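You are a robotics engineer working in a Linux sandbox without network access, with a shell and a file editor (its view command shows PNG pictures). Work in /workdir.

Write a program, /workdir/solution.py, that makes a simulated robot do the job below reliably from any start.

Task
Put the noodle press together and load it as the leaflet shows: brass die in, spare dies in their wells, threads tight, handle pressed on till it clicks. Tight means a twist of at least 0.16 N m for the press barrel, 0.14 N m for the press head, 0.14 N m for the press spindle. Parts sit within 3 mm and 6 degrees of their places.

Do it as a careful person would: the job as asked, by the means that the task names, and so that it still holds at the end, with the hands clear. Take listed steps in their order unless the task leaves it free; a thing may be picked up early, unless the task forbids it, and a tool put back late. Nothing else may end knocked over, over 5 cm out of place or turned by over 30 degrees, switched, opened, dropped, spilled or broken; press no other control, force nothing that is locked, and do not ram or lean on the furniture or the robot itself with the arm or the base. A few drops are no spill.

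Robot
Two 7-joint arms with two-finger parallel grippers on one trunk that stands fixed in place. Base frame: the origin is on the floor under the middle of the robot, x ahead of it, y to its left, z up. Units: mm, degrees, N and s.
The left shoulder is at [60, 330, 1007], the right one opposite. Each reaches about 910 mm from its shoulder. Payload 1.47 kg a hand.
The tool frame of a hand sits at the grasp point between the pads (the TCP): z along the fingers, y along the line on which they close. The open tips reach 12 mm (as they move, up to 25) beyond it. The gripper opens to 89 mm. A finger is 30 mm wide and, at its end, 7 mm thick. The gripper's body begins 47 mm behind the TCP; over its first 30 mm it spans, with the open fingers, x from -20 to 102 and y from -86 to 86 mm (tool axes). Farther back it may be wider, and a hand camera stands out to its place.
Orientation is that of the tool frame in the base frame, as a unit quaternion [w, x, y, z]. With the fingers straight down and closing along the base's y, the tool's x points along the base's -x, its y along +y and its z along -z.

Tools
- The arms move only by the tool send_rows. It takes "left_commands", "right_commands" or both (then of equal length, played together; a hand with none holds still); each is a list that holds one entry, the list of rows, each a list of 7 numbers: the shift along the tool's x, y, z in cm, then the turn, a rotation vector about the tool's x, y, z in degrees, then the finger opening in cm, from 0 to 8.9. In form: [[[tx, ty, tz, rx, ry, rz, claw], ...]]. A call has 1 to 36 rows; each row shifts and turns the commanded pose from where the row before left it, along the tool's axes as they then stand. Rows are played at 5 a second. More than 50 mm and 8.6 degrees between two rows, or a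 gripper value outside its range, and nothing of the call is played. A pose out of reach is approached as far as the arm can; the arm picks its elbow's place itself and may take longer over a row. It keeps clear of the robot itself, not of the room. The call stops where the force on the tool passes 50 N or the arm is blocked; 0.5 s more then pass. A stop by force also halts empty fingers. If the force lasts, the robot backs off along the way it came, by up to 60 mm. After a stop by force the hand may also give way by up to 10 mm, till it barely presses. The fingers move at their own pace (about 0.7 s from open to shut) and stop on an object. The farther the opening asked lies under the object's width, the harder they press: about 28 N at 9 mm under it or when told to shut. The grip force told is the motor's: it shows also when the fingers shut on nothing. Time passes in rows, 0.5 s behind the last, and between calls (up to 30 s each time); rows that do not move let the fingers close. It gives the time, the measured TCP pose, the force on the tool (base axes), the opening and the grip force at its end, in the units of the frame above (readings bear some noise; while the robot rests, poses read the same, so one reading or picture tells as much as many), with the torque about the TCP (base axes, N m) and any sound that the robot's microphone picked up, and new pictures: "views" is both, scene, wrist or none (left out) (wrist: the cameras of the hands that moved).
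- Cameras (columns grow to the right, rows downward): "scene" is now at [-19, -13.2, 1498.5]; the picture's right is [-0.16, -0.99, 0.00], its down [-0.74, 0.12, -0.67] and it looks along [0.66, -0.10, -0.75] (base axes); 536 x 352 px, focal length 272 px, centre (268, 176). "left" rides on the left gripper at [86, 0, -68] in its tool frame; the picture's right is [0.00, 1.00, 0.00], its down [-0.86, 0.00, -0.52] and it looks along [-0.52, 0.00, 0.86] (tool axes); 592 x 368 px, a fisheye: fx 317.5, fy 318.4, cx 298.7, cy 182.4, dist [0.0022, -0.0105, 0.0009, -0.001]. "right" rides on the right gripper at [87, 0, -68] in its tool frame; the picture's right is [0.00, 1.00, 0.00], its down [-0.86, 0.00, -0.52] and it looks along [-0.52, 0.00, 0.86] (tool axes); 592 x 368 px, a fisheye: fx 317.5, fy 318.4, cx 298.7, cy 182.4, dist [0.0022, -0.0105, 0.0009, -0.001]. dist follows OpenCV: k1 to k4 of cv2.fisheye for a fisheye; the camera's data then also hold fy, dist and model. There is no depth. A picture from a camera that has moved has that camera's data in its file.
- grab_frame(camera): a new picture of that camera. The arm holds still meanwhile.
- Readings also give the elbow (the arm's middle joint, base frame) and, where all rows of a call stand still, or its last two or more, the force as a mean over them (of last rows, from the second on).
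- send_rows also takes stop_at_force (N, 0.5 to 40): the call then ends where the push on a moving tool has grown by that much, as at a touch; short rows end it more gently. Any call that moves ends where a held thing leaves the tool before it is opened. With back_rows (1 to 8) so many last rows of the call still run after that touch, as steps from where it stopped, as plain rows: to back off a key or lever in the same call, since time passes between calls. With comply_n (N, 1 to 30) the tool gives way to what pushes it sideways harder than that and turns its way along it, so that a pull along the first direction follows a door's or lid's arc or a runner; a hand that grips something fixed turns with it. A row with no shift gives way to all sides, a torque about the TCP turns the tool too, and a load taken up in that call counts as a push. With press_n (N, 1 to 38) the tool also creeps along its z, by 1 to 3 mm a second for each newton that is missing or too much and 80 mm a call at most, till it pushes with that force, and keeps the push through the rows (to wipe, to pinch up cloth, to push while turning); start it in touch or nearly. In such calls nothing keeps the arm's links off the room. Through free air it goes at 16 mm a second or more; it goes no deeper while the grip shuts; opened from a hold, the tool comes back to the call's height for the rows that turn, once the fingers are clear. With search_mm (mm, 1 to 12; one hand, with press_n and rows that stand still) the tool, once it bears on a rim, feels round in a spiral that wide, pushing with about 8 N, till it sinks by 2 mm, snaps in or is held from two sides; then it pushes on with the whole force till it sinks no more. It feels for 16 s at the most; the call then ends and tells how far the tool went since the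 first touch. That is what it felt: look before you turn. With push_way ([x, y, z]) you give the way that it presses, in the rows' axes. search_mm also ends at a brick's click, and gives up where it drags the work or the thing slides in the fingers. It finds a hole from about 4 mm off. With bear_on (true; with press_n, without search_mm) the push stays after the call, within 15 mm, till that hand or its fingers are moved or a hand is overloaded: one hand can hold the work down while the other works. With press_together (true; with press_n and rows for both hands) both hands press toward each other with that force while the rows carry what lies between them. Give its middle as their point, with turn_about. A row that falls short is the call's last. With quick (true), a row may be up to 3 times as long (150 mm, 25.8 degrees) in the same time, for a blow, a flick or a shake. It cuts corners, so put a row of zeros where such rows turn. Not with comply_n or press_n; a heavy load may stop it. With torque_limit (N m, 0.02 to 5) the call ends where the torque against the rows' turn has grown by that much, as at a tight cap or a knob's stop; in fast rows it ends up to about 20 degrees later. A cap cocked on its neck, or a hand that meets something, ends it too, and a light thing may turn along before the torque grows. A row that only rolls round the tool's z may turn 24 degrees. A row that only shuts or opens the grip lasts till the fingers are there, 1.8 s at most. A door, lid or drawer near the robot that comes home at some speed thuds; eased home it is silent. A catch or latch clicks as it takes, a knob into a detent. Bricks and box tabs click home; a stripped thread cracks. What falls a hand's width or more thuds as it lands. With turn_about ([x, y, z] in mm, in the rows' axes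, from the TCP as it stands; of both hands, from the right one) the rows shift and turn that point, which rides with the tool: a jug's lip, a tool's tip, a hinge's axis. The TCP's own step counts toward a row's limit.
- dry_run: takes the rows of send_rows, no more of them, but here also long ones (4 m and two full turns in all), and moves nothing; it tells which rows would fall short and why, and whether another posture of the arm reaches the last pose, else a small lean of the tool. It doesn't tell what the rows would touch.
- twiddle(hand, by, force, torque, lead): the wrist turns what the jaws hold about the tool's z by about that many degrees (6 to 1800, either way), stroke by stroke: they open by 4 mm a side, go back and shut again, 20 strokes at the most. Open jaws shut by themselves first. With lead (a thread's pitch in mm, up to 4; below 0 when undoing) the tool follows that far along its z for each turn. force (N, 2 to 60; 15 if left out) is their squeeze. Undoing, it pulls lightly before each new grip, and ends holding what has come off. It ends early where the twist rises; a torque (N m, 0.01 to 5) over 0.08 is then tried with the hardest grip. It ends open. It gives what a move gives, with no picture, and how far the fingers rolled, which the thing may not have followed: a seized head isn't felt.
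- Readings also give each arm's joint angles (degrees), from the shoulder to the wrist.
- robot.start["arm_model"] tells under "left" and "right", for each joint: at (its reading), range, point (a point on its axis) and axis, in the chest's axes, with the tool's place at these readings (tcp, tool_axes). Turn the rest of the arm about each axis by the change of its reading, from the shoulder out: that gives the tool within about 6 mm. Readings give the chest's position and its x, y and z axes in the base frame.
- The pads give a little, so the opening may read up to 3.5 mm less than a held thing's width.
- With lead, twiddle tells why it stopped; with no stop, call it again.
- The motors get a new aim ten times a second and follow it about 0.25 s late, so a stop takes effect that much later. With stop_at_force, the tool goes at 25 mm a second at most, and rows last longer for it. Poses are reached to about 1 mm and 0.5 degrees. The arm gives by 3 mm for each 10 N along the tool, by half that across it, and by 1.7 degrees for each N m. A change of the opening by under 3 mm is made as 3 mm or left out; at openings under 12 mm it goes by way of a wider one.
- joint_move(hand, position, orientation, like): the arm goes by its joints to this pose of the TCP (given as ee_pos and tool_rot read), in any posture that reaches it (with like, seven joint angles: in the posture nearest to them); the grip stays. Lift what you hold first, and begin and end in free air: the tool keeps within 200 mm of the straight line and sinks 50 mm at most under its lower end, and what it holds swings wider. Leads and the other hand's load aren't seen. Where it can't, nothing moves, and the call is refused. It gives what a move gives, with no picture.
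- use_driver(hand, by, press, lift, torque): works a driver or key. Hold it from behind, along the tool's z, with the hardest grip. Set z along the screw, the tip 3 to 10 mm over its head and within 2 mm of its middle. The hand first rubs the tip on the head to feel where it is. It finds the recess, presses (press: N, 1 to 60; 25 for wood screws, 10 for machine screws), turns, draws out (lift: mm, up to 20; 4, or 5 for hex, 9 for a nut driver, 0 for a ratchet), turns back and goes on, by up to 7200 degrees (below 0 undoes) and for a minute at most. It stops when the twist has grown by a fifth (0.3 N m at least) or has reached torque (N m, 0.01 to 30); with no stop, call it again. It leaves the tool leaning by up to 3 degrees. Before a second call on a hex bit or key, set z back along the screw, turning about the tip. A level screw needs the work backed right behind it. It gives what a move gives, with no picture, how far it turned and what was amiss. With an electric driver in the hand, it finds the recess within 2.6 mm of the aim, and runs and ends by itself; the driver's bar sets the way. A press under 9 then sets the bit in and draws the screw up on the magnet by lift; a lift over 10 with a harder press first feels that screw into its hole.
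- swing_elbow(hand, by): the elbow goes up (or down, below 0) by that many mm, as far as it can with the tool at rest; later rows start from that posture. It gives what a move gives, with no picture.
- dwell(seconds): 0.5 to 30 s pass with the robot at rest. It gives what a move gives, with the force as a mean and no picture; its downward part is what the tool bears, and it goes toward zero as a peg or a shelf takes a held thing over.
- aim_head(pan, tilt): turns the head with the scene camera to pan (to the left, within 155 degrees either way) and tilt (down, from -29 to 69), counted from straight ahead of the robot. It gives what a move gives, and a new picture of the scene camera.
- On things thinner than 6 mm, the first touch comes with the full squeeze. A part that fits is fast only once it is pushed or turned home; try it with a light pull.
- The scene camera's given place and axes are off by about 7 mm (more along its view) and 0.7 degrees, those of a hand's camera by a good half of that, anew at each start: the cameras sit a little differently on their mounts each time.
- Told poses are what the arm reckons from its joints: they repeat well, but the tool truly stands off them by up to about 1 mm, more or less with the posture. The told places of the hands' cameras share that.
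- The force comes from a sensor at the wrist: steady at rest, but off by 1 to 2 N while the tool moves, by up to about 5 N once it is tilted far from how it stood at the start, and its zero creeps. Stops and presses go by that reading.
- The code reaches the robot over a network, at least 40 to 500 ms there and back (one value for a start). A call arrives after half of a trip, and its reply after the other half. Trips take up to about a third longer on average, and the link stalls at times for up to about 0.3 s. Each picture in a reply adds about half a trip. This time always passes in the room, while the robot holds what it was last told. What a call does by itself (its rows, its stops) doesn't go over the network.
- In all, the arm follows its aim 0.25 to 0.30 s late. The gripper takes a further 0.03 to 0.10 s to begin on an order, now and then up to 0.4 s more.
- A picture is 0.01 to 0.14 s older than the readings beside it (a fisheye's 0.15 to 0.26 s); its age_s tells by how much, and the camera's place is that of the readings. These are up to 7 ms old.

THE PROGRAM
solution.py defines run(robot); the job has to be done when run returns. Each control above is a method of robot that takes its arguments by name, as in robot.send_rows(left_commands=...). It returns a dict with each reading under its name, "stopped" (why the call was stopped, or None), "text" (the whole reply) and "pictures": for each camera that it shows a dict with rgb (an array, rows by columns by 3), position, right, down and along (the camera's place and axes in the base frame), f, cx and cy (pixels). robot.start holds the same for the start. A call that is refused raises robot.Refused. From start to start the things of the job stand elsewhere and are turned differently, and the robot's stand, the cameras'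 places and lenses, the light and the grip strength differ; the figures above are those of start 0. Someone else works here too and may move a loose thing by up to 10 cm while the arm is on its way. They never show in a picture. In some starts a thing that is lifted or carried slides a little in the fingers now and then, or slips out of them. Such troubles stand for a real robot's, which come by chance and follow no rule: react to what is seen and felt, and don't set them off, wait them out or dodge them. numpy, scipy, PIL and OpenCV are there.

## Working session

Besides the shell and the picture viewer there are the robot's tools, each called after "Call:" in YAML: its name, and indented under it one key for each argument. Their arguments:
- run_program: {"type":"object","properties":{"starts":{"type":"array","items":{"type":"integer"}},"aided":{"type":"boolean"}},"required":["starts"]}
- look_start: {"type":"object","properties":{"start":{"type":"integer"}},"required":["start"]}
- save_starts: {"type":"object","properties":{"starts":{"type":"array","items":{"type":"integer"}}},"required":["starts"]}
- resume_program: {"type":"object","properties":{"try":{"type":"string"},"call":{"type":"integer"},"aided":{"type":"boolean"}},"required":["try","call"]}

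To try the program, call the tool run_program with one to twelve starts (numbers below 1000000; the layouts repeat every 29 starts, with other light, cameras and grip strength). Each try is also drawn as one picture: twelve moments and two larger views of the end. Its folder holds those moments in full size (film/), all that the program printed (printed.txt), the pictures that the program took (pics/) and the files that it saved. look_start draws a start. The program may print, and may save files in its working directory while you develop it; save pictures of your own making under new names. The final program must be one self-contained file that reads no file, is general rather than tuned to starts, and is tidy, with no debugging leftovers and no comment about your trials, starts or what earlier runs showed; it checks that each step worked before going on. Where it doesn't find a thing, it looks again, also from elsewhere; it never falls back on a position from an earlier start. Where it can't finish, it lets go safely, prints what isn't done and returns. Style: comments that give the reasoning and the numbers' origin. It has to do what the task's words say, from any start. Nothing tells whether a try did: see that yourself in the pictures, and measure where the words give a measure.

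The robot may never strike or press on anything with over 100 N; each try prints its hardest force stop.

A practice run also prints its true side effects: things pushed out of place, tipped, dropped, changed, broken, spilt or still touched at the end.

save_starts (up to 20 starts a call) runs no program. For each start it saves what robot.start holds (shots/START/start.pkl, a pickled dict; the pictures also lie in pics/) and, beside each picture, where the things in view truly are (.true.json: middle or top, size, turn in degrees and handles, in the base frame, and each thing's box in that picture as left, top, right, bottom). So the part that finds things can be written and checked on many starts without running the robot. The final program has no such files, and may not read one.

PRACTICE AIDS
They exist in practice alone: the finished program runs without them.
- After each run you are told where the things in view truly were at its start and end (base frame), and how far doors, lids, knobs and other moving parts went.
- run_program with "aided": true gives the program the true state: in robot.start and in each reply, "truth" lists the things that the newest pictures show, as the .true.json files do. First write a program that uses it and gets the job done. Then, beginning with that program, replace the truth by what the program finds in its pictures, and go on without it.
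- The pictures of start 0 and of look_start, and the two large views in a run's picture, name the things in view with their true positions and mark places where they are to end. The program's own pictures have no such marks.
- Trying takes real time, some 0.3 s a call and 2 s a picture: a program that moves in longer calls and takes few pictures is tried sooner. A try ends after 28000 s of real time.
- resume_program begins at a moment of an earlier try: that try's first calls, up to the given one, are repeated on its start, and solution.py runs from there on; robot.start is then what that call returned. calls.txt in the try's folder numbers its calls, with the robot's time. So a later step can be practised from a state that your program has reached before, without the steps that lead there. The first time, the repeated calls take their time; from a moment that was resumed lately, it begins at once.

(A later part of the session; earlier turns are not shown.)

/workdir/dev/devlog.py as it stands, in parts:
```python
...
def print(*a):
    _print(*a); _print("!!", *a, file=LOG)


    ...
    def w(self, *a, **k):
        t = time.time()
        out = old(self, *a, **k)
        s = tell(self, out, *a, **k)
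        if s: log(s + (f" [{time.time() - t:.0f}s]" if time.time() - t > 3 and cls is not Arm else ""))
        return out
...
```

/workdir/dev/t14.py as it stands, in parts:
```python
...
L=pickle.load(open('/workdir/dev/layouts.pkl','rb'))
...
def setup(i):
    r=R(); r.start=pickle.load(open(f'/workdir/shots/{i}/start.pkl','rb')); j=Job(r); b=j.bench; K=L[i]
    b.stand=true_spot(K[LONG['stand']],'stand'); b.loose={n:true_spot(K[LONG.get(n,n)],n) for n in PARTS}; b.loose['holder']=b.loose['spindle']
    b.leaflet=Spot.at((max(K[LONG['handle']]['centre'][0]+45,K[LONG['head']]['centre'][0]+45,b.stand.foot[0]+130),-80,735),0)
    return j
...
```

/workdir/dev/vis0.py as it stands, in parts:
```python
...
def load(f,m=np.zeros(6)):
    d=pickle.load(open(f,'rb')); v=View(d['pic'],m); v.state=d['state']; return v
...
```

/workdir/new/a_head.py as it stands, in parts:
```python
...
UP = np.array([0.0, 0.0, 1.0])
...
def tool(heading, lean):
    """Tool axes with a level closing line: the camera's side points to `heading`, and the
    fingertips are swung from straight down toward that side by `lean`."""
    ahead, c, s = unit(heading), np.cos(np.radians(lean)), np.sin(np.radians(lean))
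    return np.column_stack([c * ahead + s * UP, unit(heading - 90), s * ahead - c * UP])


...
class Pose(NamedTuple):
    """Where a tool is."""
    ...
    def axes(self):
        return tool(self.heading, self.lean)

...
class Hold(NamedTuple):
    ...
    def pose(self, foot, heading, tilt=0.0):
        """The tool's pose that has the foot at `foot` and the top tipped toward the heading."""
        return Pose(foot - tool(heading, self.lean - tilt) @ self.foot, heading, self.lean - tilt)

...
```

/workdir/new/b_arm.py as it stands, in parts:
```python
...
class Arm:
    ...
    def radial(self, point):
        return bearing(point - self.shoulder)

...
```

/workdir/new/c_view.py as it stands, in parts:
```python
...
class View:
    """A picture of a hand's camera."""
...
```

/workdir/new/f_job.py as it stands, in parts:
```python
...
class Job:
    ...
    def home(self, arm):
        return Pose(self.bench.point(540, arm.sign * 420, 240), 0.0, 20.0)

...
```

```bash
cd /workdir; for s in 49 50 51; do echo == $s; grep -E -B2 '^!! .*arrive' runs/056_start$s/log.txt | cut -c1-210 | head -24; done
```

```text
== 49
* v028_l_pick_barrel locate lk0.59 err[0.7 1.0 0.5]
 pick<fetch t136 l n2 h-10 l34 d[-0.8 -0.1 -1.3] F[-0.7 -0.3 -1.1] Tz0.03 g54.1/28 foot9.7  
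!! Trouble: the left hand did not arrive (8 mm off).
 free_hand t143 l n7 h30 l34 d[-1.1  0.5 -7.6] F[-0.5 -0.4 -1.0] Tz0.02 g53.1/26 foot111.2  
!! Trouble: the left hand did not arrive (12 mm off).
== 50
     spindle [ 765.4 -365.0  734.4] t0 err[ 0.4  0.0 -0.6]
     brass die [599.9 -17.5 733.9] t0 err[ 0.9  0.5 -1.1] [26s]
!! Trouble: the left hand did not arrive (65 mm off).
 free_hand t186 l n0 h-56 l24 d[0.4 0.6 0.2] F[-0.1  0.3  0.4] Tz0.01 g72.1/0  
 free_hand t187 l n5 h-55 l24 d[ -0.8   0.6 -18.5] F[0.0 0.2 0.2] Tz0.01 g72.1/0  
!! Trouble: the left hand did not arrive (13 mm off).
--
* v113_r_regard_black_die refit lk0.53 err[ 1.2  0.2 -0.6]
* v113_r_regard_black_die seated False lk0.63 true [734.0, 18.0, 760.0] 7 stand [765.0, -48.0, 765.0]
!! Trouble: the right hand did not arrive (45 mm off).
--
* v137_r_regard_silver_die study n3 lk0.78 [ 671.2 -166.9  734.4] err[ 0.2  0.1 -0.6] [5s]
* plan silver die right lean-22 tilt0 take250 foot[12.9  0.0 28.9] put[ 772.9 -117.2  779.1] h-106 l-22 sw0 real1932
!! Trouble: the right hand did not arrive (18 mm off).
--
* plan silver die right lean-22 tilt0 take250 foot[12.9  0.0 28.9] put[ 772.8 -117.1  779.1] h-106 l-22 sw0 real1987
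* v149_r_regard_silver_die refit lk0.58 err[ 0.2  0.0 -0.6]
!! Trouble: the right hand did not arrive (68 mm off).
--
* v160_r_regard_silver_die study n3 lk0.77 [ 671.2 -166.9  734.4] err[ 0.2  0.1 -0.6] [5s]
* plan silver die right lean-22 tilt0 take250 foot[12.9  0.0 28.9] put[ 772.7 -117.1  779.1] h-106 l-22 sw0 real2034
!! Trouble: the right hand did not arrive (19 mm off).
--
* v171_r_regard_silver_die study n3 lk0.78 [ 671.3 -166.9  734.4] err[ 0.3  0.1 -0.6] [4s]
== 51
* v086_r_pick_piston locate lk0.65 err[-1.0 -0.1 -0.2]
 pick<fetch t715 r n2 h9 l10 d[ 0.1 -0.0 -0.2] F[ 0.1 -0.5 -0.0] Tz0.02 g45.7/28 foot10.8  
!! Trouble: the right hand did not arrive (129 mm off).
--
* v155_r_pick_silver_die locate lk0.59 err[-0.4  0.1 -0.5] tilt 21/21 way -176/-72.0
 pick<stand_up t1559 r n2 h2 l10 d[ 0.4 -0.0  0.1] F[ 0.0 -0.3 -0.6] Tz0.01 g45.7/28 foot18.4  
!! Trouble: the right hand did not arrive (24 mm off).
 free_hand t1564 r n7 h5 l-7 d[ 0.5  0.2 -0.4] F[ 0.3 -0.4 -0.6] Tz0.00 g45.7/28 foot40.1  
!! Trouble: the right hand did not arrive (25 mm off).
 free_hand t1568 r n7 h5 l-7 d[-0.5  0.2 -0.6] F[ 0.3 -0.4 -0.3] Tz0.00 g45.7/28 foot55.1  
!! Trouble: the right hand did not arrive (22 mm off).
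 free_hand t1573 r n7 h6 l-8 d[-1.0  1.1  2.6] F[ 0.3 -0.1 -0.5] Tz0.00 g45.7/28 foot58.4  
!! Trouble: the right hand did not arrive (25 mm off).
 free_hand t1578 r n7 h6 l-8 d[-0.3 -0.8 -0.7] F[ 0.4 -0.4 -1.1] Tz0.01 g45.7/28 foot58.7  
!! Trouble: the right hand did not arrive (35 mm off).
 free_hand t1583 r n7 h7 l-8 d[-0.3 -0.2 -0.4] F[ 0.2 -0.3 -0.6] Tz0.00 g45.7/28 foot69.5  
!! Trouble: the right hand did not arrive (22 mm off).
 free_hand t1587 r n7 h7 l-9 d[0.0 0.5 0.3] F[ 0.2 -0.4 -0.7] Tz0.00 g45.7/28 foot57.4  
!! Trouble: the right hand did not arrive (23 mm off).
 free_hand t1591 r n7 h7 l-9 d[-0.5 -0.3  0.5] F[ 0.2 -0.2 -0.7] Tz0.01 g45.7/28 foot59.5  
!! Trouble: the right hand did not arrive (27 mm off).
 free_hand t1595 r n7 h7 l-9 d[-0.2  0.4  1.1] F[ 0.1 -0.2 -0.3] Tz0.01 g45.7/28 foot63.5  
!! Trouble: the right hand did not arrive (53 mm off).
 free_hand t1599 r n7 h7 l-8 d[-1.3  0.1 -0.4] F[ 0.2 -0.1 -0.6] Tz0.01 g45.7/28 foot88.2  
```

```bash
cd /workdir; for s in 48 52 53; do echo == $s; grep -E '^(##|!!|\* plan|\* v.* (study|seated)|   TRUTH)' runs/056_start$s/log.txt | cut -c1-190; done
```

```text
== 48
* plan brass die left lean10 tilt0 take340 foot[-8.1  0.0 29.5] put[686.9 -53.4 821.2] h-31 l10 sw0 real170
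* v025_l_regard_brass_die seated True lk0.73 true [685.0, -52.0, 796.0] 0 stand [685.0, -52.0, 765.0]
* plan barrel left lean13 tilt0 take350 foot[-16.4   0.0  76.0] put[683.5 -52.6 870.5] h19 l13 sw100 real220
## INJECT barrel at 4/16 foot [783.3 142.8 764.1] rel [ 12.5 218.2  29.3] 
!! Trouble: the barrel is not in the left hand.
   TRUTH MOVED barrel [797.0, 244.0, 780.0] [794.0, 126.0, 780.0] 0
* v039_r_regard_barrel study n3 lk0.71 [793.3 126.4 734.8] err[-0.7  0.4 -0.2] [15s]
* plan barrel left lean16 tilt0 take340 foot[-20.4   0.0  74.9] put[684.0 -52.2 870.3] h19 l16 sw100 real369
* plan barrel left lean19 tilt0 take0 foot[-24.4   0.0  74.1] put[683.8 -52.5 870.7] h29 l19 sw120 real454
* plan dough right lean10 tilt0 take10 foot[-7.8  0.0 49.5] put[683.8 -52.3 905.9] h24 l10 sw0 real609
   TRUTH MOVED barrel [685.0, -52.0, 837.0] [685.0, -52.0, 832.0] 0
## INJECT dough at 8/14 foot [ 687.6 -133.0  861.7] rel [ 35.0 -73.1 126.9] 
!! Trouble: the dough is not in the right hand.
   TRUTH MOVED dough [690.0, -244.0, 757.0] [687.0, -148.0, 770.0] 0
* v057_r_regard_dough study n3 lk0.75 [ 686.6 -146.9  746.6] err[-0.4  1.1 -1.4] [4s]
* plan dough right lean-10 tilt0 take340 foot[ 3.8  0.0 29.5] put[ 661.4 -269.9  764.5] h6 l-10 sw0 real712 [4s]
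* v062_r_regard_dough study n3 lk0.73 [ 661.9 -269.7  734.8] err[-0.1  0.3 -0.2] [4s]
* plan dough right lean10 tilt0 take0 foot[-7.8  0.0 49.5] put[684.3 -52.4 905.9] h24 l10 sw0 real764
* v066_r_regard_dough seated True lk0.69 true [685.0, -53.0, 827.0] 0 stand [685.0, -52.0, 765.0]
* plan piston right lean10 tilt0 take350 foot[-8.6  0.0 35.9] put[686.4 -50.7 904.6] h24 l10 sw0 real803
* v071_r_regard_piston seated True lk0.81 true [685.0, -51.0, 861.0] 0 stand [685.0, -52.0, 765.0]
* plan head left lean16 tilt0 take340 foot[-13.3   0.0  41.2] put[685.7 -51.3 917.0] h9 l16 sw80 real839
!! Trouble: the head is no longer where it was.
* plan head left lean16 tilt0 take340 foot[-13.3   0.0  41.2] put[686.5 -51.4 917.0] h9 l16 sw80 real876
* plan head left lean22 tilt0 take0 foot[-16.1   0.0  40.9] put[684.2 -52.3 917.7] h29 l22 sw120 real921
* plan spindle right lean10 tilt0 take0 foot[-10.3   0.0  66.6] put[684.4 -53.7 960.2] h84 l10 sw120 real1069
   TRUTH MOVED head [685.0, -52.0, 890.0] [685.0, -52.0, 885.0] 0
## INJECT spindle at 5/23 foot [ 719.7 -279.4  751.5] rel [ 122.7 -194.3   16.7] 
!! Trouble: the spindle is not in the right hand.
   TRUTH MOVED spindle [765.0, -365.0, 773.0] [589.0, -534.0, 745.0] 84
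* v100_r_regard_spindle study n3 lk0.51 [ 589.4 -496.7  740.7] err[-0.4 -0.5 -0.3] tilt 84/84 way -91/-8.0 [5s]
* plan spindle right lean47 tilt84 take0 foot[-37.8   0.0  60.0] put[683.1 -70.1 961.4] h84 l47 sw120 real1204
* plan spindle right lean10 tilt0 take0 foot[-10.3   0.0  66.6] put[683.3 -51.8 960.2] h84 l10 sw120 real1288
* plan handle right lean10 tilt0 take180 foot[-5.2  0.0 29.7] put[684.0 -51.8 967.9] h79 l10 sw110 real1676
   TRUTH MOVED spindle [685.0, -52.0, 930.0] [685.0, -52.0, 911.0] 0
## INJECT handle at 2/23 foot [ 758.3 -239.9  749.8] rel [ 143.2 -142.7   15.0] 
!! Trouble: the handle is not in the right hand.
   TRUTH MOVED handle [768.0, -269.0, 745.0] [764.0, -250.0, 745.0] 0
* v119_r_regard_handle study n3 lk0.62 [ 763.4 -249.9  734.8] err[-0.6  0.1 -0.2] tilt 0/0 way -239/-59.0 [10s]
* plan handle right lean10 tilt0 take180 foot[-5.2  0.0 29.7] put[684.9 -52.0 967.9] h79 l10 sw110 real1796
!! Trouble: the handle is not in the right hand.
   TRUTH MOVED handle [764.0, -250.0, 745.0] [748.0, -189.0, 745.0] 180
* v133_r_regard_handle study n3 lk0.64 [ 747.3 -188.9  755.3] err[-0.7  0.1  0.3] tilt 180/180 way 12/12.0 [9s]
* plan handle right lean-128 tilt-180 take0 foot[-1.1  0.0 12.7] put[ 641.0 -374.9  798.9] h54 l-38 sw0 real1932
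* v139_r_regard_handle study n3 lk0.64 [ 623.4 -399.1  789.6] err[-1.0  0.2 -1.4] tilt 90/90 way 56/7.0 [8s]
* plan handle right lean50 tilt90 take0 foot[-9.2  0.0 17.8] put[ 594.3 -419.0  765.6] h-9 l38 sw0 real1987
* v145_r_regard_handle study n3 lk0.69 [ 598.9 -420.2  755.3] err[-0.1 -0.2  0.3] tilt 180/180 way -14/-14.0 [7s]
* plan handle right lean-128 tilt-180 take0 foot[-1.1  0.0 12.7] put[ 611.9 -405.6  798.9] h51 l-38 sw0 real2037
!! Trouble: the handle is no longer where it was.
!! Trouble: the handle is not to be seen.
!! Trouble: the handle is not to be seen.
!! Trouble: the handle is not to be seen.
!! Trouble: the handle is not to be seen.
!! Trouble: the handle is not to be seen.
* plan black die left lean-19 tilt0 take90 foot[11.4  0.0 29.1] put[701.8  15.7 779.0] h76 l-19 sw0 real2428
* v205_l_regard_black_die seated True lk0.76 true [702.0, 17.0, 757.0] 0 stand [685.0, -52.0, 765.0]
* plan silver die right lean-19 tilt0 take220 foot[11.4  0.0 29.1] put[ 646.4 -110.3  779.0] h-124 l-19 sw0 real2492
## INJECT silver die at 11/11 foot [ 644.7 -110.0  768.5] rel [-12.9 -69.4  33.7] 
!! Trouble: the silver die is not in the right hand.
   TRUTH MOVED silver die [543.0, -289.0, 744.0] [641.0, -115.0, 761.0] 10
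* v218_l_regard_silver_die seated False lk0.77 true [641.0, -115.0, 761.0] 10 stand [685.0, -52.0, 765.0]
* v221_r_regard_silver_die study n3 lk0.77 [ 640.9 -114.3  751.3] err[-0.1  0.7 -0.7] tilt 0/10 way 0/-95.0 [4s]
* plan silver die right lean-13 tilt0 take240 foot[ 8.0  0.0 28.4] put[ 598.6 -240.2  764.2] h9 l-13 sw0 real2636 [5s]
* v227_r_regard_silver_die study n3 lk0.79 [ 600.5 -240.1  734.8] err[-0.5 -0.1 -0.2] [5s]
* plan silver die right lean-19 tilt0 take220 foot[11.4  0.0 29.1] put[ 646.6 -110.2  779.0] h-124 l-19 sw0 real2695
* v233_r_regard_silver_die seated True lk0.77 true [646.0, -111.0, 757.0] 0 stand [685.0, -52.0, 765.0]
!! Not done: handle.
== 52
* plan brass die left lean13 tilt0 take330 foot[-10.0   0.0  29.4] put[717.1 -49.8 821.8] h-30 l13 sw0 real142
## INJECT brass die at 8/9 foot [715.1 -48.9 810.4] rel [ 0.6 -0.8 75.4] 
!! Trouble: the brass die is not in the left hand.
   TRUTH MOVED brass die [583.0, 52.0, 744.0] [712.0, -46.0, 800.0] 25
* v034_r_regard_brass_die study n3 lk0.80 [709.2 -44.7 791.1] err[ 0.3 -0.3 -0.6] tilt 23/25 way -27/-82.0 [10s]
* v037_r_regard_brass_die study n3 lk0.80 [709.5 -45.9 791.7] err[ 0.6 -0.8  0.0] tilt 21/25 way -15/-82.0 [5s]
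* plan brass die NONE real288 [6s]
* plan brass die NONE real293 [6s]
* plan brass die NONE real306 [12s]
* plan brass die NONE real318 [12s]
* plan brass die right lean26 tilt21 take0 foot[-10.4   0.0  30.7] put[ 596.1 -508.7  767.1] h-18 l26 sw0 real320
* v043_r_regard_brass_die study n3 lk0.77 [ 600.3 -509.6  735.0] err[ 0.3  0.4 -0.0] [5s]
* plan brass die right lean10 tilt0 take0 foot[-8.1  0.0 29.5] put[717.5 -47.0 821.4] h23 l10 sw0 real408
* v048_r_regard_brass_die seated True lk0.82 true [713.0, -47.0, 796.0] 0 stand [714.0, -48.0, 765.0]
* plan barrel left lean19 tilt0 take350 foot[-24.4   0.0  74.1] put[712.9 -48.1 871.0] h10 l19 sw80 real455
## INJECT barrel at 7/15 foot [780.6  72.8 790.8] rel [ 91.4 103.2  55.8] 
!! Trouble: the barrel is not in the left hand.
   TRUTH MOVED barrel [811.0, 227.0, 780.0] [794.0, 6.0, 765.0] 94
* v062_r_regard_barrel study n3 lk0.57 [786.3  49.6 768.1] err[ 0.5 -0.5 -0.0] tilt 94/94 way -80/17.0 [11s]
* plan barrel NONE real584
* plan barrel NONE real585
* plan barrel NONE real586
* plan barrel NONE real588
* plan barrel NONE real589
* plan barrel NONE real591
* plan barrel left lean149 tilt94 take0 foot[-19.5   0.0  -7.0] put[612.3 384.3 780.1] h-117 l55 sw0 real592
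!! Trouble: the barrel is not in the left hand.
* v075_r_regard_barrel study n3 lk0.56 [784.7  49.0 768.1] err[ 0.6 -0.2  1.0] tilt 94/94 way -80/16.0 [14s]
* plan barrel NONE real732
* plan barrel NONE real734
* plan barrel NONE real735
* plan barrel NONE real736
* plan barrel NONE real738
* plan barrel left lean152 tilt94 take0 foot[-18.2   0.0 -13.3] put[610.5 380.7 776.5] h-117 l58 sw0 real740
!! Trouble: the barrel is not in the left hand.
* v088_r_regard_barrel study n3 lk0.57 [784.7  49.0 768.1] err[ 0.8 -0.2  1.0] tilt 94/94 way -80/16.0 [11s]
* plan barrel NONE real859
* plan barrel NONE real860
* plan barrel NONE real861
* plan barrel NONE real863
* plan barrel NONE real864
* plan barrel left lean152 tilt94 take0 foot[-18.2   0.0 -13.3] put[610.5 380.7 776.5] h-117 l58 sw0 real866
!! Trouble: the barrel is not in the left hand.
* v101_r_regard_barrel study n3 lk0.58 [785.6  48.9 768.1] err[ 0.6 -0.3  1.0] tilt 94/94 way -80/16.0 [13s]
* plan barrel NONE real968
* plan barrel NONE real969
* plan barrel NONE real971
* plan barrel NONE real973
* plan barrel NONE real974
* plan barrel NONE real976
* plan barrel left lean149 tilt94 take0 foot[-19.5   0.0  -7.0] put[612.3 384.3 780.1] h-117 l55 sw0 real977
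!! Trouble: the left hand did not arrive (203 mm off).
* v112_r_regard_barrel study n3 lk0.57 [785.5  48.8 768.1] err[ 0.4 -0.4  1.0] tilt 94/94 way -80/16.0 [13s]
* plan barrel NONE real1086
* plan barrel NONE real1088
* plan barrel NONE real1089
* plan barrel NONE real1091
* plan barrel NONE real1093
* plan barrel NONE real1094
* plan barrel left lean149 tilt94 take0 foot[-19.5   0.0  -7.0] put[612.3 384.3 780.1] h-117 l55 sw0 real1096
!! Trouble: the barrel is not in the left hand.
* v125_r_regard_barrel study n3 lk0.57 [785.6  48.6 768.1] err[ 0.6 -0.6 -0.0] tilt 94/94 way -80/15.0 [12s]
* plan barrel NONE real1203
* plan barrel NONE real1204
* plan barrel NONE real1206
* plan barrel NONE real1207
* plan barrel NONE real1209
* plan barrel NONE real1212 [3s]
* plan barrel left lean149 tilt94 take0 foot[-19.5   0.0  -7.0] put[612.3 384.3 780.1] h-117 l55 sw0 real1214
!! Trouble: the barrel is not in the left hand.
* v138_r_regard_barrel study n3 lk0.57 [786.0  48.8 768.1] err[ 0.7 -0.4  1.0] tilt 94/94 way -80/15.0 [11s]
* plan barrel NONE real1330
* plan barrel NONE real1331
* plan barrel NONE real1333
* plan barrel NONE real1334
* plan barrel NONE real1335
* plan barrel NONE real1337
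* plan barrel NONE real1338
* plan barrel NONE real1340
* plan barrel NONE real1341
!! Trouble: no hand can take the barrel where it is.
* plan black die left lean10 tilt0 take300 foot[-8.1  0.0 29.0] put[688.6  14.8 777.9] h-77 l10 sw0 real1413
* v152_l_regard_black_die seated True lk0.73 true [687.0, 18.0, 757.0] 0 stand [714.0, -48.0, 765.0]
* plan silver die right lean-10 tilt0 take270 foot[ 8.1  0.0 29.0] put[ 717.3 -115.9  777.9] h-77 l-10 sw0 real1467
## INJECT silver die at 5/11 foot [ 645.0 -175.2  763.7] rel [ -95.2 -109.5   28.7] 
!! Trouble: the silver die is not in the right hand.
   TRUTH MOVED silver die [557.0, -244.0, 744.0] [626.0, -191.0, 744.0] 0
* v167_r_regard_silver_die study n3 lk0.75 [ 626.4 -190.6  735.0] err[ 0.4  0.4 -0.0] [5s]
* plan silver die right lean-10 tilt0 take280 foot[ 8.1  0.0 29.0] put[ 718.0 -116.0  777.9] h-77 l-10 sw0 real1597
* v173_r_regard_silver_die seated True lk0.80 true [717.0, -119.0, 757.0] 0 stand [714.0, -48.0, 765.0]
!! Not done: barrel, dough, piston, head, spindle, handle.
== 53
* plan brass die left lean10 tilt0 take330 foot[-8.1  0.0 29.5] put[672.7 -48.5 821.6] h-32 l10 sw0 real146
!! Trouble: the brass die is not in the left hand.
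   TRUTH MOVED brass die [552.0, 72.0, 744.0] [587.0, 15.0, 750.0] 18
* v034_r_regard_brass_die study n3 lk0.78 [587.3  15.1 740.6] err[ 0.3  0.1 -0.4] tilt 0/18 way -0/-151.0 [10s]
* plan brass die left lean-10 tilt0 take0 foot[ 7.6  0.0 28.0] put[597.4 300.1 764.0] h-3 l-10 sw0 real263
!! Trouble: the brass die is no longer where it was.
* v047_r_regard_brass_die study n3 lk0.77 [587.1  15.3 740.5] err[ 0.1  0.3 -0.5] tilt 0/18 way -1/-151.0 [5s]
* plan brass die left lean-10 tilt0 take0 foot[ 7.6  0.0 28.0] put[597.4 300.1 764.0] h-3 l-10 sw0 real341
!! Trouble: the brass die is no longer where it was.
* v060_r_regard_brass_die study n3 lk0.77 [586.9  15.4 740.6] err[-0.1  0.4 -0.4] tilt 0/18 way -1/-151.0 [5s]
* plan brass die left lean-10 tilt0 take0 foot[ 7.6  0.0 28.0] put[597.4 300.1 764.0] h-3 l-10 sw0 real420
!! Trouble: the brass die is no longer where it was.
* v073_r_regard_brass_die study n3 lk0.77 [587.2  15.1 740.5] err[ 0.2  0.1 -0.5] tilt 0/18 way -1/-151.0 [5s]
* plan brass die left lean-10 tilt0 take0 foot[ 7.6  0.0 28.0] put[597.4 300.1 764.0] h-3 l-10 sw0 real500
!! Trouble: the brass die is no longer where it was.
* v086_r_regard_brass_die study n3 lk0.77 [587.2  15.3 740.7] err[ 0.2  0.3 -0.3] tilt 0/18 way 0/-151.0 [5s]
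* plan brass die left lean-10 tilt0 take0 foot[ 7.6  0.0 28.0] put[597.4 300.1 764.0] h-3 l-10 sw0 real559
!! Trouble: the brass die is no longer where it was.
* v099_r_regard_brass_die study n3 lk0.78 [586.9  15.6 740.6] err[-0.1  0.6 -0.4] tilt 0/18 way -0/-151.0 [5s]
* plan brass die left lean-10 tilt0 take0 foot[ 7.6  0.0 28.0] put[597.4 300.1 764.0] h-3 l-10 sw0 real623
!! Trouble: the brass die is no longer where it was.
* v112_r_regard_brass_die study n3 lk0.77 [587.1  15.2 740.6] err[ 0.1  0.2 -0.4] tilt 0/18 way -1/-151.0 [6s]
* plan brass die left lean-10 tilt0 take0 foot[ 7.6  0.0 28.0] put[597.4 300.1 764.0] h-3 l-10 sw0 real691
!! Trouble: the brass die is no longer where it was.
* plan black die left lean-10 tilt0 take100 foot[ 8.1  0.0 29.0] put[660.1  20.7 778.1] h89 l-10 sw0 real735
## INJECT black die at 2/8 foot [616.2 110.2 752.0] rel [-57.6 155.9  16.8] 
!! Trouble: the black die is not in the left hand.
   TRUTH MOVED black die [590.0, 163.0, 744.0] [606.0, 130.0, 744.0] 0
!! Trouble: the black die is no longer where it was.
* v148_l_regard_black_die study n3 lk0.85 [616.8 204.2 735.2] err[-0.2  0.2  0.2] [5s]
* plan black die left lean10 tilt0 take280 foot[-8.1  0.0 29.0] put[660.2  20.9 778.1] h-91 l10 sw0 real881
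* v154_l_regard_black_die seated True lk0.69 true [659.0, 23.0, 757.0] 0 stand [670.0, -47.0, 765.0]
* plan silver die right lean-10 tilt0 take250 foot[ 8.1  0.0 29.0] put[ 657.4 -113.5  778.1] h-91 l-10 sw0 real910
## INJECT silver die at 9/12 foot [ 668.1 -147.2  780.4] rel [   0.6 -100.3   45.2] 
!! Trouble: the silver die is not in the right hand.
   TRUTH MOVED silver die [582.0, -291.0, 744.0] [676.0, -169.0, 751.0] 19
!! Trouble: the silver die is no longer where it was.
* v180_r_regard_silver_die study n3 lk0.41 [626.6 -31.8 745.8] err[-57.7 137.4  -1.8] tilt 68/19 way -181/-103.0 [7s]
* plan silver die NONE real1040 [4s]
* plan silver die NONE real1043 [4s]
* plan silver die NONE real1047 [4s]
* plan silver die NONE real1051 [4s]
* plan silver die NONE real1054 [3s]
* plan silver die NONE real1058 [4s]
* plan silver die NONE real1063 [4s]
* plan silver die NONE real1065
* plan silver die NONE real1067
!! Trouble: no hand can take the silver die where it is.
!! Trouble: the left hand did not arrive (75 mm off).
!! Trouble: the left hand did not arrive (14 mm off).
* v201_r_regard_silver_die study n3 lk0.41 [620.7 -38.7 730.4] err[-63.7 130.4 -17.3] tilt 69/19 way -181/-103.0 [4s]
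* plan silver die NONE real1178 [3s]
* plan silver die NONE real1181 [3s]
* plan silver die NONE real1185 [3s]
* plan silver die NONE real1188 [4s]
* plan silver die NONE real1192 [3s]
* plan silver die NONE real1195 [3s]
* plan silver die NONE real1198 [3s]
* plan silver die NONE real1202 [4s]
* plan silver die NONE real1205
!! Trouble: no hand can take the silver die where it is.
!! Trouble: the left hand did not arrive (74 mm off).
!! Trouble: the left hand did not arrive (14 mm off).
!! Not done: brass die, barrel, dough, piston, head, spindle, handle, silver die.
```

```bash
cd /workdir; head -c 1500 runs/056_start49/calls.txt; echo; grep -n -E ' (13[0-9]|14[0-9])\.[0-9] ' runs/056_start49/calls.txt | cut -c1-400 | head -20; grep -n -B12 -A12 'did not arrive (8' runs/056_start49/log.txt | cut -c1-200
```

```text
1 3.5 s joint_move
2 6.7 s joint_move
3 9.9 s send_rows
4 10.0 s grab_frame
5 12.0 s send_rows
6 12.1 s grab_frame
7 14.0 s send_rows
8 14.1 s grab_frame
9 16.0 s send_rows
10 16.1 s grab_frame
11 18.0 s send_rows
12 19.8 s send_rows
13 19.9 s grab_frame
14 21.8 s send_rows
15 21.9 s grab_frame
16 23.8 s send_rows
17 23.9 s grab_frame
18 25.9 s send_rows
19 25.9 s grab_frame
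20 49.0 s send_rows
21 52.1 s send_rows
22 52.2 s grab_frame
23 55.6 s send_rows
24 55.7 s grab_frame
25 58.7 s send_rows
26 58.8 s grab_frame
27 61.4 s send_rows
28 61.5 s grab_frame
29 63.8 s send_rows
30 63.9 s grab_frame
31 66.9 s send_rows
32 67.0 s grab_frame
33 72.4 s send_rows
34 74.5 s joint_move
35 79.8 s send_rows
36 79.9 s grab_frame
37 83.3 s send_rows
38 83.4 s grab_frame
39 86.3 s send_rows
40 86.4 s grab_frame
41 89.0 s send_rows
42 89.1 s grab_frame
43 91.5 s send_rows
44 91.6 s grab_frame
45 94.6 s send_rows
46 94.7 s grab_frame
47 99.1 s send_rows
48 99.2 s grab_frame
49 101.6 s send_rows
50 101.7 s grab_frame
51 103.1 s send_rows
52 104.9 s send_rows
53 106.0 s send_rows
54 107.4 s send_rows
55 107.5 s grab_frame
56 109.1 s send_rows
57 111.8 s send_rows
58 111.9 s grab_frame
59 113.6 s send_rows
60 115.8 s send_rows
61 117.3 s send_rows
62 118.9 s send_rows
63 120.6 s send_rows
64 120.7 s grab_frame
65 124.4 s send_rows
66 124.5 s grab_frame
67 126.8 s send_rows
68 126.9 s grab_frame
69 128.2 s send_rows
70 130.9 s send_rows
71 131.9 s send_rows
72 133.0 s send_rows
73 134.4 s send_ro
70:70 130.9 s send_rows
71:71 131.9 s send_rows
72:72 133.0 s send_rows
73:73 134.4 s send_rows
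74:74 134.5 s grab_frame
75:75 136.1 s send_rows
76:76 140.5 s send_rows
77:77 142.7 s send_rows
78:78 147.8 s send_rows
79:79 148.9 s send_rows
29-* v025_l_regard_brass_die refit lk0.66 err[0.7 0.5 0.5]
30-* v025_l_regard_brass_die seated True lk0.73 true [708.0, -47.0, 796.0] 0 stand [708.0, -46.0, 765.0]
31-* plan barrel left lean34 tilt0 take350 foot[-42.2   0.0  66.7] put[706.7 -46.6 872.4] h30 l34 sw120 real197
32-* v026_l_pick_barrel locate lk0.78 err[1.4 0.7 0.5]
33-* v027_l_pick_barrel locate lk0.68 err[1.3 0.9 0.5]
34- pick<fetch t128 l n1 h-10 l34 d[-0.2 -0.2  0.6] F[-0.8 -0.3  0.2] Tz0.04 g69.6/0  
35- pick<fetch t131 l n9 h-10 l34 d[ 0.5  0.4 -0.7] F[-0.9 -0.4  0.5] Tz0.06 g69.6/0  
36- pick<fetch t132 l n1 h-10 l34 d[-0.0 -0.6  1.0] F[-0.8 -0.2  0.5] Tz0.03 g69.6/0  
37- pick<fetch t133 l n1 h-10 l34 d[ 0.1 -0.3 -0.3] F[-0.6 -0.4  0.2] Tz0.04 g69.6/0  
38- pick<fetch t134 l n0 h-10 l34 d[ 0.3  0.1 -0.1] F[-0.6 -0.4  0.4] Tz0.04 g54.1/28  
39-* v028_l_pick_barrel locate lk0.59 err[0.7 1.0 0.5]
40- pick<fetch t136 l n2 h-10 l34 d[-0.8 -0.1 -1.3] F[-0.7 -0.3 -1.1] Tz0.03 g54.1/28 foot9.7  
41:!! Trouble: the left hand did not arrive (8 mm off).
42- free_hand t143 l n7 h30 l34 d[-1.1  0.5 -7.6] F[-0.5 -0.4 -1.0] Tz0.02 g53.1/26 foot111.2  
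43-!! Trouble: the left hand did not arrive (12 mm off).
44- free_hand t149 l n7 h-4 l35 d[0.0 0.0 0.0] F[-1.2 -1.0  0.5] Tz0.08 g52.8/26 foot19.1  the force on the tool changed by as much as was a 
45- free_hand t150 l n0 h-4 l35 d[ 0.3  0.4 -0.1] F[-0.9 -0.4  0.6] Tz0.05 g64.3/0 foot19.0  
46- free_hand t152 l n5 h-4 l35 d[-0.7  0.3  0.3] F[-0.8 -0.3  0.5] Tz0.03 g64.3/0  
47-   TRUTH MOVED barrel [880.0, 186.0, 780.0] [612.0, 293.0, 780.0] 0
48-* v036_r_survey_ survey stand [709.6 -44.7 735.5] err[1.6 1.3 0.5] leaflet [895.0 -81.0 735.5]
49-     silver die [ 557.8 -174.3  735.5] t0 err[1.8 0.7 0.5]
50-     dough [568.0 -75.5 735.5] t0 err[2.0 0.5 0.5]
51-     head [761.9 160.8 735.5] t0 err[1.9 0.8 0.5]
52-     black die [541.2 177.5 735.5] t0 err[1.2 0.5 0.5]
53-     piston [ 679.3 -295.7  735.5] t0 err[2.3 1.3 0.5]
```

```bash
cd /workdir; cat > solution.py <<'EOF'
def run(robot):
    print(robot.start["text"])
    for s in ("left","right"): print(robot.start["arm_model"][s]["range"] if "arm_model" in robot.start else "")
    for side in ("left",):
        print(robot.dry_run(**{side+"_commands":[[[0,0,-2,0,0,0,5],[0,0,-2,0,0,0,5]]]})["text"])
EOF
grep -E ' 18[0-9]\.[0-9] ' runs/056_start50/calls.txt; grep -E ' 7[12][0-9]\.[0-9] ' runs/056_start51/calls.txt;  grep -n -B3 -A3 'arrive (129' runs/056_start51/log.txt | cut -c1-200
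```

```text
84 183.6 s send_rows
85 185.9 s send_rows
86 187.3 s send_rows
362 711.5 s send_rows
363 713.3 s send_rows
364 713.5 s grab_frame
365 715.3 s send_rows
366 717.5 s send_rows
367 719.7 s send_rows
368 723.2 s send_rows
369 725.2 s send_rows
370 726.8 s send_rows
371 728.6 s send_rows
275- pick<fetch t713 r n0 h9 l10 d[0.0 0.1 0.1] F[ 0.2 -0.7  0.3] Tz0.03 g45.7/27  
276-* v086_r_pick_piston locate lk0.65 err[-1.0 -0.1 -0.2]
277- pick<fetch t715 r n2 h9 l10 d[ 0.1 -0.0 -0.2] F[ 0.1 -0.5 -0.0] Tz0.02 g45.7/28 foot10.8  
278:!! Trouble: the right hand did not arrive (129 mm off).
279- free_hand t720 r n7 h17 l10 d[-1.0 -1.0 -3.9] F[ 0.2 -0.4  0.0] Tz0.01 g45.7/28 foot100.0  
280- set_down<free_hand t725 r n7 h3 l10 d[0.0 0.0 0.0] F[ 0.2 -0.4  0.8] Tz0.02 g45.7/28 foot-0.0  the force on the tool changed by as much as was a 
281- let_go<set_down t727 r n0 h3 l10 d[0.0 0.0 0.0] F[ 0.3 -0.5  0.5] Tz0.02 g58.0/0 foot-0.0  
```

Call:
resume_program:
  try: "056_start49"
  call: 76

```text
start 49: the program ran to its end; ended at 141 s after 1 calls; force stops 0; side effects: noodle barrel is still touched; picture: runs/057_start49/film.png
truly, at the start (base frame, mm): noodle press stand middle [708.0, -46.0, 765.0], turned -85.0 degrees; brass die middle [576.0, 43.0, 744.0], turned -85.0 degrees; dough roll middle [566.0, -76.0, 757.0], turned -110.0 degrees; press piston middle [677.0, -297.0, 747.0], turned -119.0 degrees; silver die middle [556.0, -175.0, 744.0], turned -71.0 degrees; black die middle [540.0, 177.0, 744.0], turned -71.0 degrees; press barrel middle [879.0, 186.0, 780.0], turned -53.0 degrees; press head middle [760.0, 160.0, 751.0], turned -87.0 degrees; press spindle middle [765.0, -365.0, 773.0], turned -90.0 degrees; press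 handle middle [770.0, -260.0, 745.0], turned -81.0 degrees
truly, at the end (base frame, mm): noodle press stand middle [708.0, -46.0, 765.0], turned -85.0 degrees; brass die middle [708.0, -47.0, 796.0], turned -86.0 degrees; dough roll middle [566.0, -76.0, 757.0], turned -110.0 degrees; press piston middle [677.0, -297.0, 747.0], turned -119.0 degrees; silver die middle [556.0, -175.0, 744.0], turned -71.0 degrees; black die middle [540.0, 177.0, 744.0], turned -71.0 degrees; press barrel middle [719.0, -40.0, 851.0], turned -3.0 degrees; press head middle [760.0, 160.0, 751.0], turned -87.0 degrees; press spindle middle [765.0, -365.0, 773.0], turned -90.0 degrees; press handle middle [770.0, -260.0, 745.0], turned -81.0 degrees; leaflet middle [989.0, -104.0, 868.0], turned -102.0 degrees
t: 140.5
left_ee_pos: [709.2, -47.2, 907.8]
left_tool_rot: [-0.077, 0.921, 0.249, 0.29]
left_contact_force: [-0.2, 1.1, 6.7]
left_mean force: [-0.21, 1.12, 6.21]
left_torque: [0.02, -0.07, 0.02]
left_finger_gap: 53.1
left_finger_force: 26.1
left_joint angles: [40.2, 54.3, -3.1, 53.7, -33.9, 62.7, 82.3]
left_elbow: [266.9, 158.8, 1136.1]
right_ee_pos: [539.8, -419.8, 975.2]
right_tool_rot: [0.001, 0.985, 0.0, 0.174]
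right_contact_force: [0.3, -0.6, -0.3]
right_mean force: [0.33, -0.57, -0.34]
right_torque: [0.08, 0.03, 0.03]
right_finger_gap: 60.0
right_finger_force: 0.1
right_joint angles: [-10.8, -9.2, -0.9, 132.4, 6.2, 37.4, -16.1]
right_elbow: [64.9, -332.0, 1304.8]
left joints allow a turn about the tool's z of: [260.0, -100.0]
chest position: [-0.1, 0.2, 1007.1]
chest axes: [[1.0, 0.0, 0.0001], [0.0, 1.0, 0.0], [-0.0001, 0.0, 1.0]]
head pan, tilt: [-18.8, 50.0]
[[-175.0, 175.0], [-116.0, 118.0], [-175.0, 175.0], [-3.0, 181.0], [-175.0, 175.0], [-95.0, 178.0], [-175.0, 175.0]]
[[-175.0, 175.0], [-116.0, 118.0], [-175.0, 175.0], [-3.0, 181.0], [-175.0, 175.0], [-95.0, 178.0], [-175.0, 175.0]]
every row is in reach
```

Call:
resume_program:
  try: "056_start50"
  call: 84

```text
start 50: the program ran to its end; ended at 184 s after 1 calls; force stops 0; side effects: none; picture: runs/058_start50/film.png
truly, at the start (base frame, mm): noodle press stand middle [765.0, -48.0, 765.0], turned -75.0 degrees; brass die middle [539.0, 3.0, 744.0], turned -106.0 degrees; dough roll middle [762.0, -244.0, 757.0], turned -113.0 degrees; press piston middle [607.0, -295.0, 747.0], turned -89.0 degrees; silver die middle [625.0, -190.0, 744.0], turned -77.0 degrees; black die middle [564.0, 93.0, 744.0], turned -89.0 degrees; press barrel middle [649.0, 274.0, 780.0], turned -87.0 degrees; press head middle [646.0, 122.0, 751.0], turned -88.0 degrees; press spindle middle [765.0, -365.0, 773.0], turned -90.0 degrees; press handle middle [696.0, -273.0, 745.0], turned -83.0 degrees
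truly, at the end (base frame, mm): noodle press stand middle [765.0, -48.0, 765.0], turned -75.0 degrees; brass die middle [599.0, -18.0, 744.0], turned -110.0 degrees; dough roll middle [762.0, -244.0, 757.0], turned -113.0 degrees; press piston middle [607.0, -295.0, 747.0], turned -89.0 degrees; silver die middle [625.0, -190.0, 744.0], turned -77.0 degrees; black die middle [564.0, 93.0, 744.0], turned -89.0 degrees; press barrel middle [649.0, 274.0, 780.0], turned -87.0 degrees; press head middle [646.0, 122.0, 751.0], turned -88.0 degrees; press spindle middle [765.0, -365.0, 773.0], turned -90.0 degrees; press handle middle [696.0, -273.0, 745.0], turned -83.0 degrees; leaflet middle [985.0, -38.0, 868.0], turned -96.0 degrees
t: 183.6
left_ee_pos: [644.8, 37.0, 867.8]
left_tool_rot: [0.093, 0.866, -0.456, 0.183]
left_contact_force: [-0.3, 0.1, 0.3]
left_torque: [-0.01, -0.02, 0.03]
left_finger_gap: 59.8
left_finger_force: 0.0
left_joint angles: [-146.7, -72.1, 120.3, 33.5, -106.2, -74.4, 126.7]
left_elbow: [324.8, 210.0, 1071.9]
left hand out of reach, approached as far as the arm can: row 8 (row 8: the arm is stretched; short by 16.0 mm and 5.0 degrees)
right_ee_pos: [539.9, -419.9, 974.2]
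right_tool_rot: [0.001, 0.985, 0.001, 0.174]
right_contact_force: [1.0, 0.4, -0.5]
right_torque: [-0.06, 0.13, -0.02]
right_finger_gap: 59.8
right_finger_force: 0.1
right_joint angles: [-11.1, -9.2, -0.6, 132.6, 6.3, 37.1, -16.3]
right_elbow: [64.9, -332.2, 1304.9]
left joints allow a turn about the tool's z of: [310.0, -50.0]
chest position: [-0.0, 0.1, 1006.9]
chest axes: [[1.0, 0.0, 0.0], [0.0, 1.0, 0.0], [0.0, 0.0, 1.0]]
head pan, tilt: [-0.7, 47.5]
[[-175.0, 175.0], [-116.0, 118.0], [-175.0, 175.0], [-3.0, 181.0], [-175.0, 175.0], [-95.0, 178.0], [-175.0, 175.0]]
[[-175.0, 175.0], [-116.0, 118.0], [-175.0, 175.0], [-3.0, 181.0], [-175.0, 175.0], [-95.0, 178.0], [-175.0, 175.0]]
every row is in reach
```

Call:
resume_program:
  try: "056_start51"
  call: 366

```text
start 51: the program ran to its end; ended at 718 s after 1 calls; force stops 0; side effects: noodle piston is still touched; picture: runs/059_start51/film.png
truly, at the start (base frame, mm): noodle press stand middle [698.0, -65.0, 765.0], turned -88.0 degrees; brass die middle [660.0, 106.0, 744.0], turned -87.0 degrees; dough roll middle [547.0, -81.0, 757.0], turned -97.0 degrees; press piston middle [535.0, -313.0, 747.0], turned -83.0 degrees; silver die middle [552.0, -158.0, 744.0], turned -56.0 degrees; black die middle [581.0, 97.0, 744.0], turned -105.0 degrees; press barrel middle [669.0, 282.0, 780.0], turned -93.0 degrees; press head middle [798.0, 150.0, 751.0], turned -62.0 degrees; press spindle middle [765.0, -365.0, 773.0], turned -90.0 degrees; press handle middle [748.0, -266.0, 745.0], turned -61.0 degrees
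truly, at the end (base frame, mm): noodle press stand middle [698.0, -65.0, 765.0], turned -88.0 degrees; brass die middle [698.0, -65.0, 796.0], turned -154.0 degrees; dough roll middle [696.0, -65.0, 827.0], turned -105.0 degrees; press piston middle [641.0, -149.0, 826.0], turned -77.0 degrees; silver die middle [552.0, -158.0, 744.0], turned -56.0 degrees; black die middle [581.0, 97.0, 744.0], turned -105.0 degrees; press barrel middle [698.0, -65.0, 832.0], turned -89.0 degrees; press head middle [798.0, 150.0, 751.0], turned -62.0 degrees; press spindle middle [765.0, -365.0, 773.0], turned -90.0 degrees; press handle middle [748.0, -266.0, 745.0], turned -61.0 degrees; leaflet middle [991.0, -8.0, 868.0], turned -101.0 degrees
t: 717.5
left_ee_pos: [540.0, 420.1, 973.5]
left_tool_rot: [0.0, 0.985, -0.003, 0.174]
left_contact_force: [-0.2, 0.2, -0.5]
left_torque: [0.0, -0.03, 0.03]
left_finger_gap: 60.5
left_finger_force: 0.1
left_joint angles: [-19.9, -9.1, 7.8, 132.4, 9.0, 37.3, -18.6]
left_elbow: [67.0, 325.1, 1304.9]
right_ee_pos: [642.9, -148.3, 850.8]
right_tool_rot: [-0.012, 0.986, 0.143, 0.086]
right_contact_force: [0.3, -0.6, 0.0]
right_torque: [0.06, 0.03, 0.03]
right_finger_gap: 45.7
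right_finger_force: 27.9
right_joint angles: [9.9, 73.4, 49.2, 25.6, 131.2, -79.5, -167.2]
right_elbow: [339.1, -241.1, 1058.0]
right hand out of reach, approached as far as the arm can: row 7 (row 7: the arm is stretched; short by 6.0 mm and 0.0 degrees)
right joints allow a turn about the tool's z of: [340.0, -10.0]
chest position: [-0.1, 0.1, 1007.1]
chest axes: [[1.0, 0.0, 0.0], [0.0, 1.0, 0.0], [0.0, 0.0, 1.0]]
head pan, tilt: [-5.4, 47.4]
[[-175.0, 175.0], [-116.0, 118.0], [-175.0, 175.0], [-3.0, 181.0], [-175.0, 175.0], [-95.0, 178.0], [-175.0, 175.0]]
[[-175.0, 175.0], [-116.0, 118.0], [-175.0, 175.0], [-3.0, 181.0], [-175.0, 175.0], [-95.0, 178.0], [-175.0, 175.0]]
every row is in reach
```

```bash
cd /workdir/dev; cat > t28.py <<'EOF'
from t14 import *
s=pickle.load(open('/workdir/shots/0/start.pkl','rb')); m=s['arm_model']['left']
P=np.array(m['point']); print(P, np.linalg.norm(np.diff(P,axis=0),axis=1))
j=setup(0); L,R=j.arms
def bend(arm,pose):
    z=pose.axes[:,2]; w=pose.p-247*z-arm.shoulder
    off=w-(w@z)[...,None]*z; w=w-76*off/np.linalg.norm(off,axis=-1,keepdims=True)
    d=np.linalg.norm(w,axis=-1); a,b=A
    dip=np.arccos(np.clip((d*d+b*b-a*a)/(2*b*d),-1,1))-np.arcsin(w[...,2]/d)
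    h=w[...,:2]/np.linalg.norm(w[...,:2],axis=-1,keepdims=True)
    return np.degrees(np.arcsin(-(h@z[:2])*np.sin(dip)-z[2]*np.cos(dip))),np.degrees(dip)
A=(np.linalg.norm(P[3]-P[0]),np.linalg.norm(P[5]-P[3])); print(A)
print('home 37',bend(L,j.home(L)))
print('49: 62.7/-34',bend(L,Pose(np.array([709.2,-47.2,907.8]),30,34)))
for ahead, aside in ((0, 0), (-40, 50), (0, -40)):
  for arm in j.arms: print([bend(arm,Pose(j.bench.point(600 + ahead, arm.sign * (y + aside) - 50, 280),0,lean))[0].round() for y, lean in ((50, 50), (160, 36), (270, 50), (380, 36))])
for x in (550,600,700,800):
  out=[]
  for lean in (30,40,50,60):
    point=np.array([x,100,745.]); heading=L.radial(point); ahead = View.SEAT + 190 * np.array([-0.45, 0, 0.89])
    out.append(bend(L,Pose(point - tool(heading, lean) @ ahead, heading, lean))[0].round()); out.append(bend(L,Pose(point+20*UP, heading, lean))[0].round())
  print(x,out)
EOF
python3 t28.py
```

```text
[[ 60.  330.    0. ]
 [ 60.  330.    0. ]
 [ -3.9 289.  283. ]
 [ 38.1 317.4 296.6]
 [328.3 513.2 325.1]
 [328.3 513.2 325.1]
 [391.3 555.6 228. ]] [  0.   293.01  52.49 351.23   0.   123.27]
(np.float64(297.67420109912115), np.float64(351.2348644425835))
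home 37 (np.float64(49.76992773948163), np.float64(20.498845369638502))
49: 62.7/-34 (np.float64(53.478274906301124), np.float64(6.160355678069802))
[np.float64(19.0), np.float64(35.0), np.float64(9.0), np.float64(32.0)]
[np.float64(14.0), np.float64(33.0), np.float64(7.0), np.float64(32.0)]
[np.float64(16.0), np.float64(34.0), np.float64(8.0), np.float64(32.0)]
[np.float64(12.0), np.float64(32.0), np.float64(8.0), np.float64(33.0)]
[np.float64(21.0), np.float64(37.0), np.float64(10.0), np.float64(32.0)]
[np.float64(16.0), np.float64(33.0), np.float64(8.0), np.float64(32.0)]
550 [np.float64(7.0), np.float64(-0.0), np.float64(-16.0), np.float64(-18.0), np.float64(-40.0), np.float64(-36.0), np.float64(-64.0), np.float64(-53.0)]
600 [np.float64(10.0), np.float64(5.0), np.float64(-12.0), np.float64(-13.0), np.float64(-34.0), np.float64(-30.0), np.float64(-56.0), np.float64(-46.0)]
700 [np.float64(18.0), np.float64(16.0), np.float64(-3.0), np.float64(-1.0), np.float64(-23.0), np.float64(-18.0), np.float64(-43.0), np.float64(-33.0)]
800 [np.float64(29.0), np.float64(31.0), np.float64(8.0), np.float64(13.0), np.float64(-11.0), np.float64(-3.0), np.float64(-30.0), np.float64(-18.0)]
```

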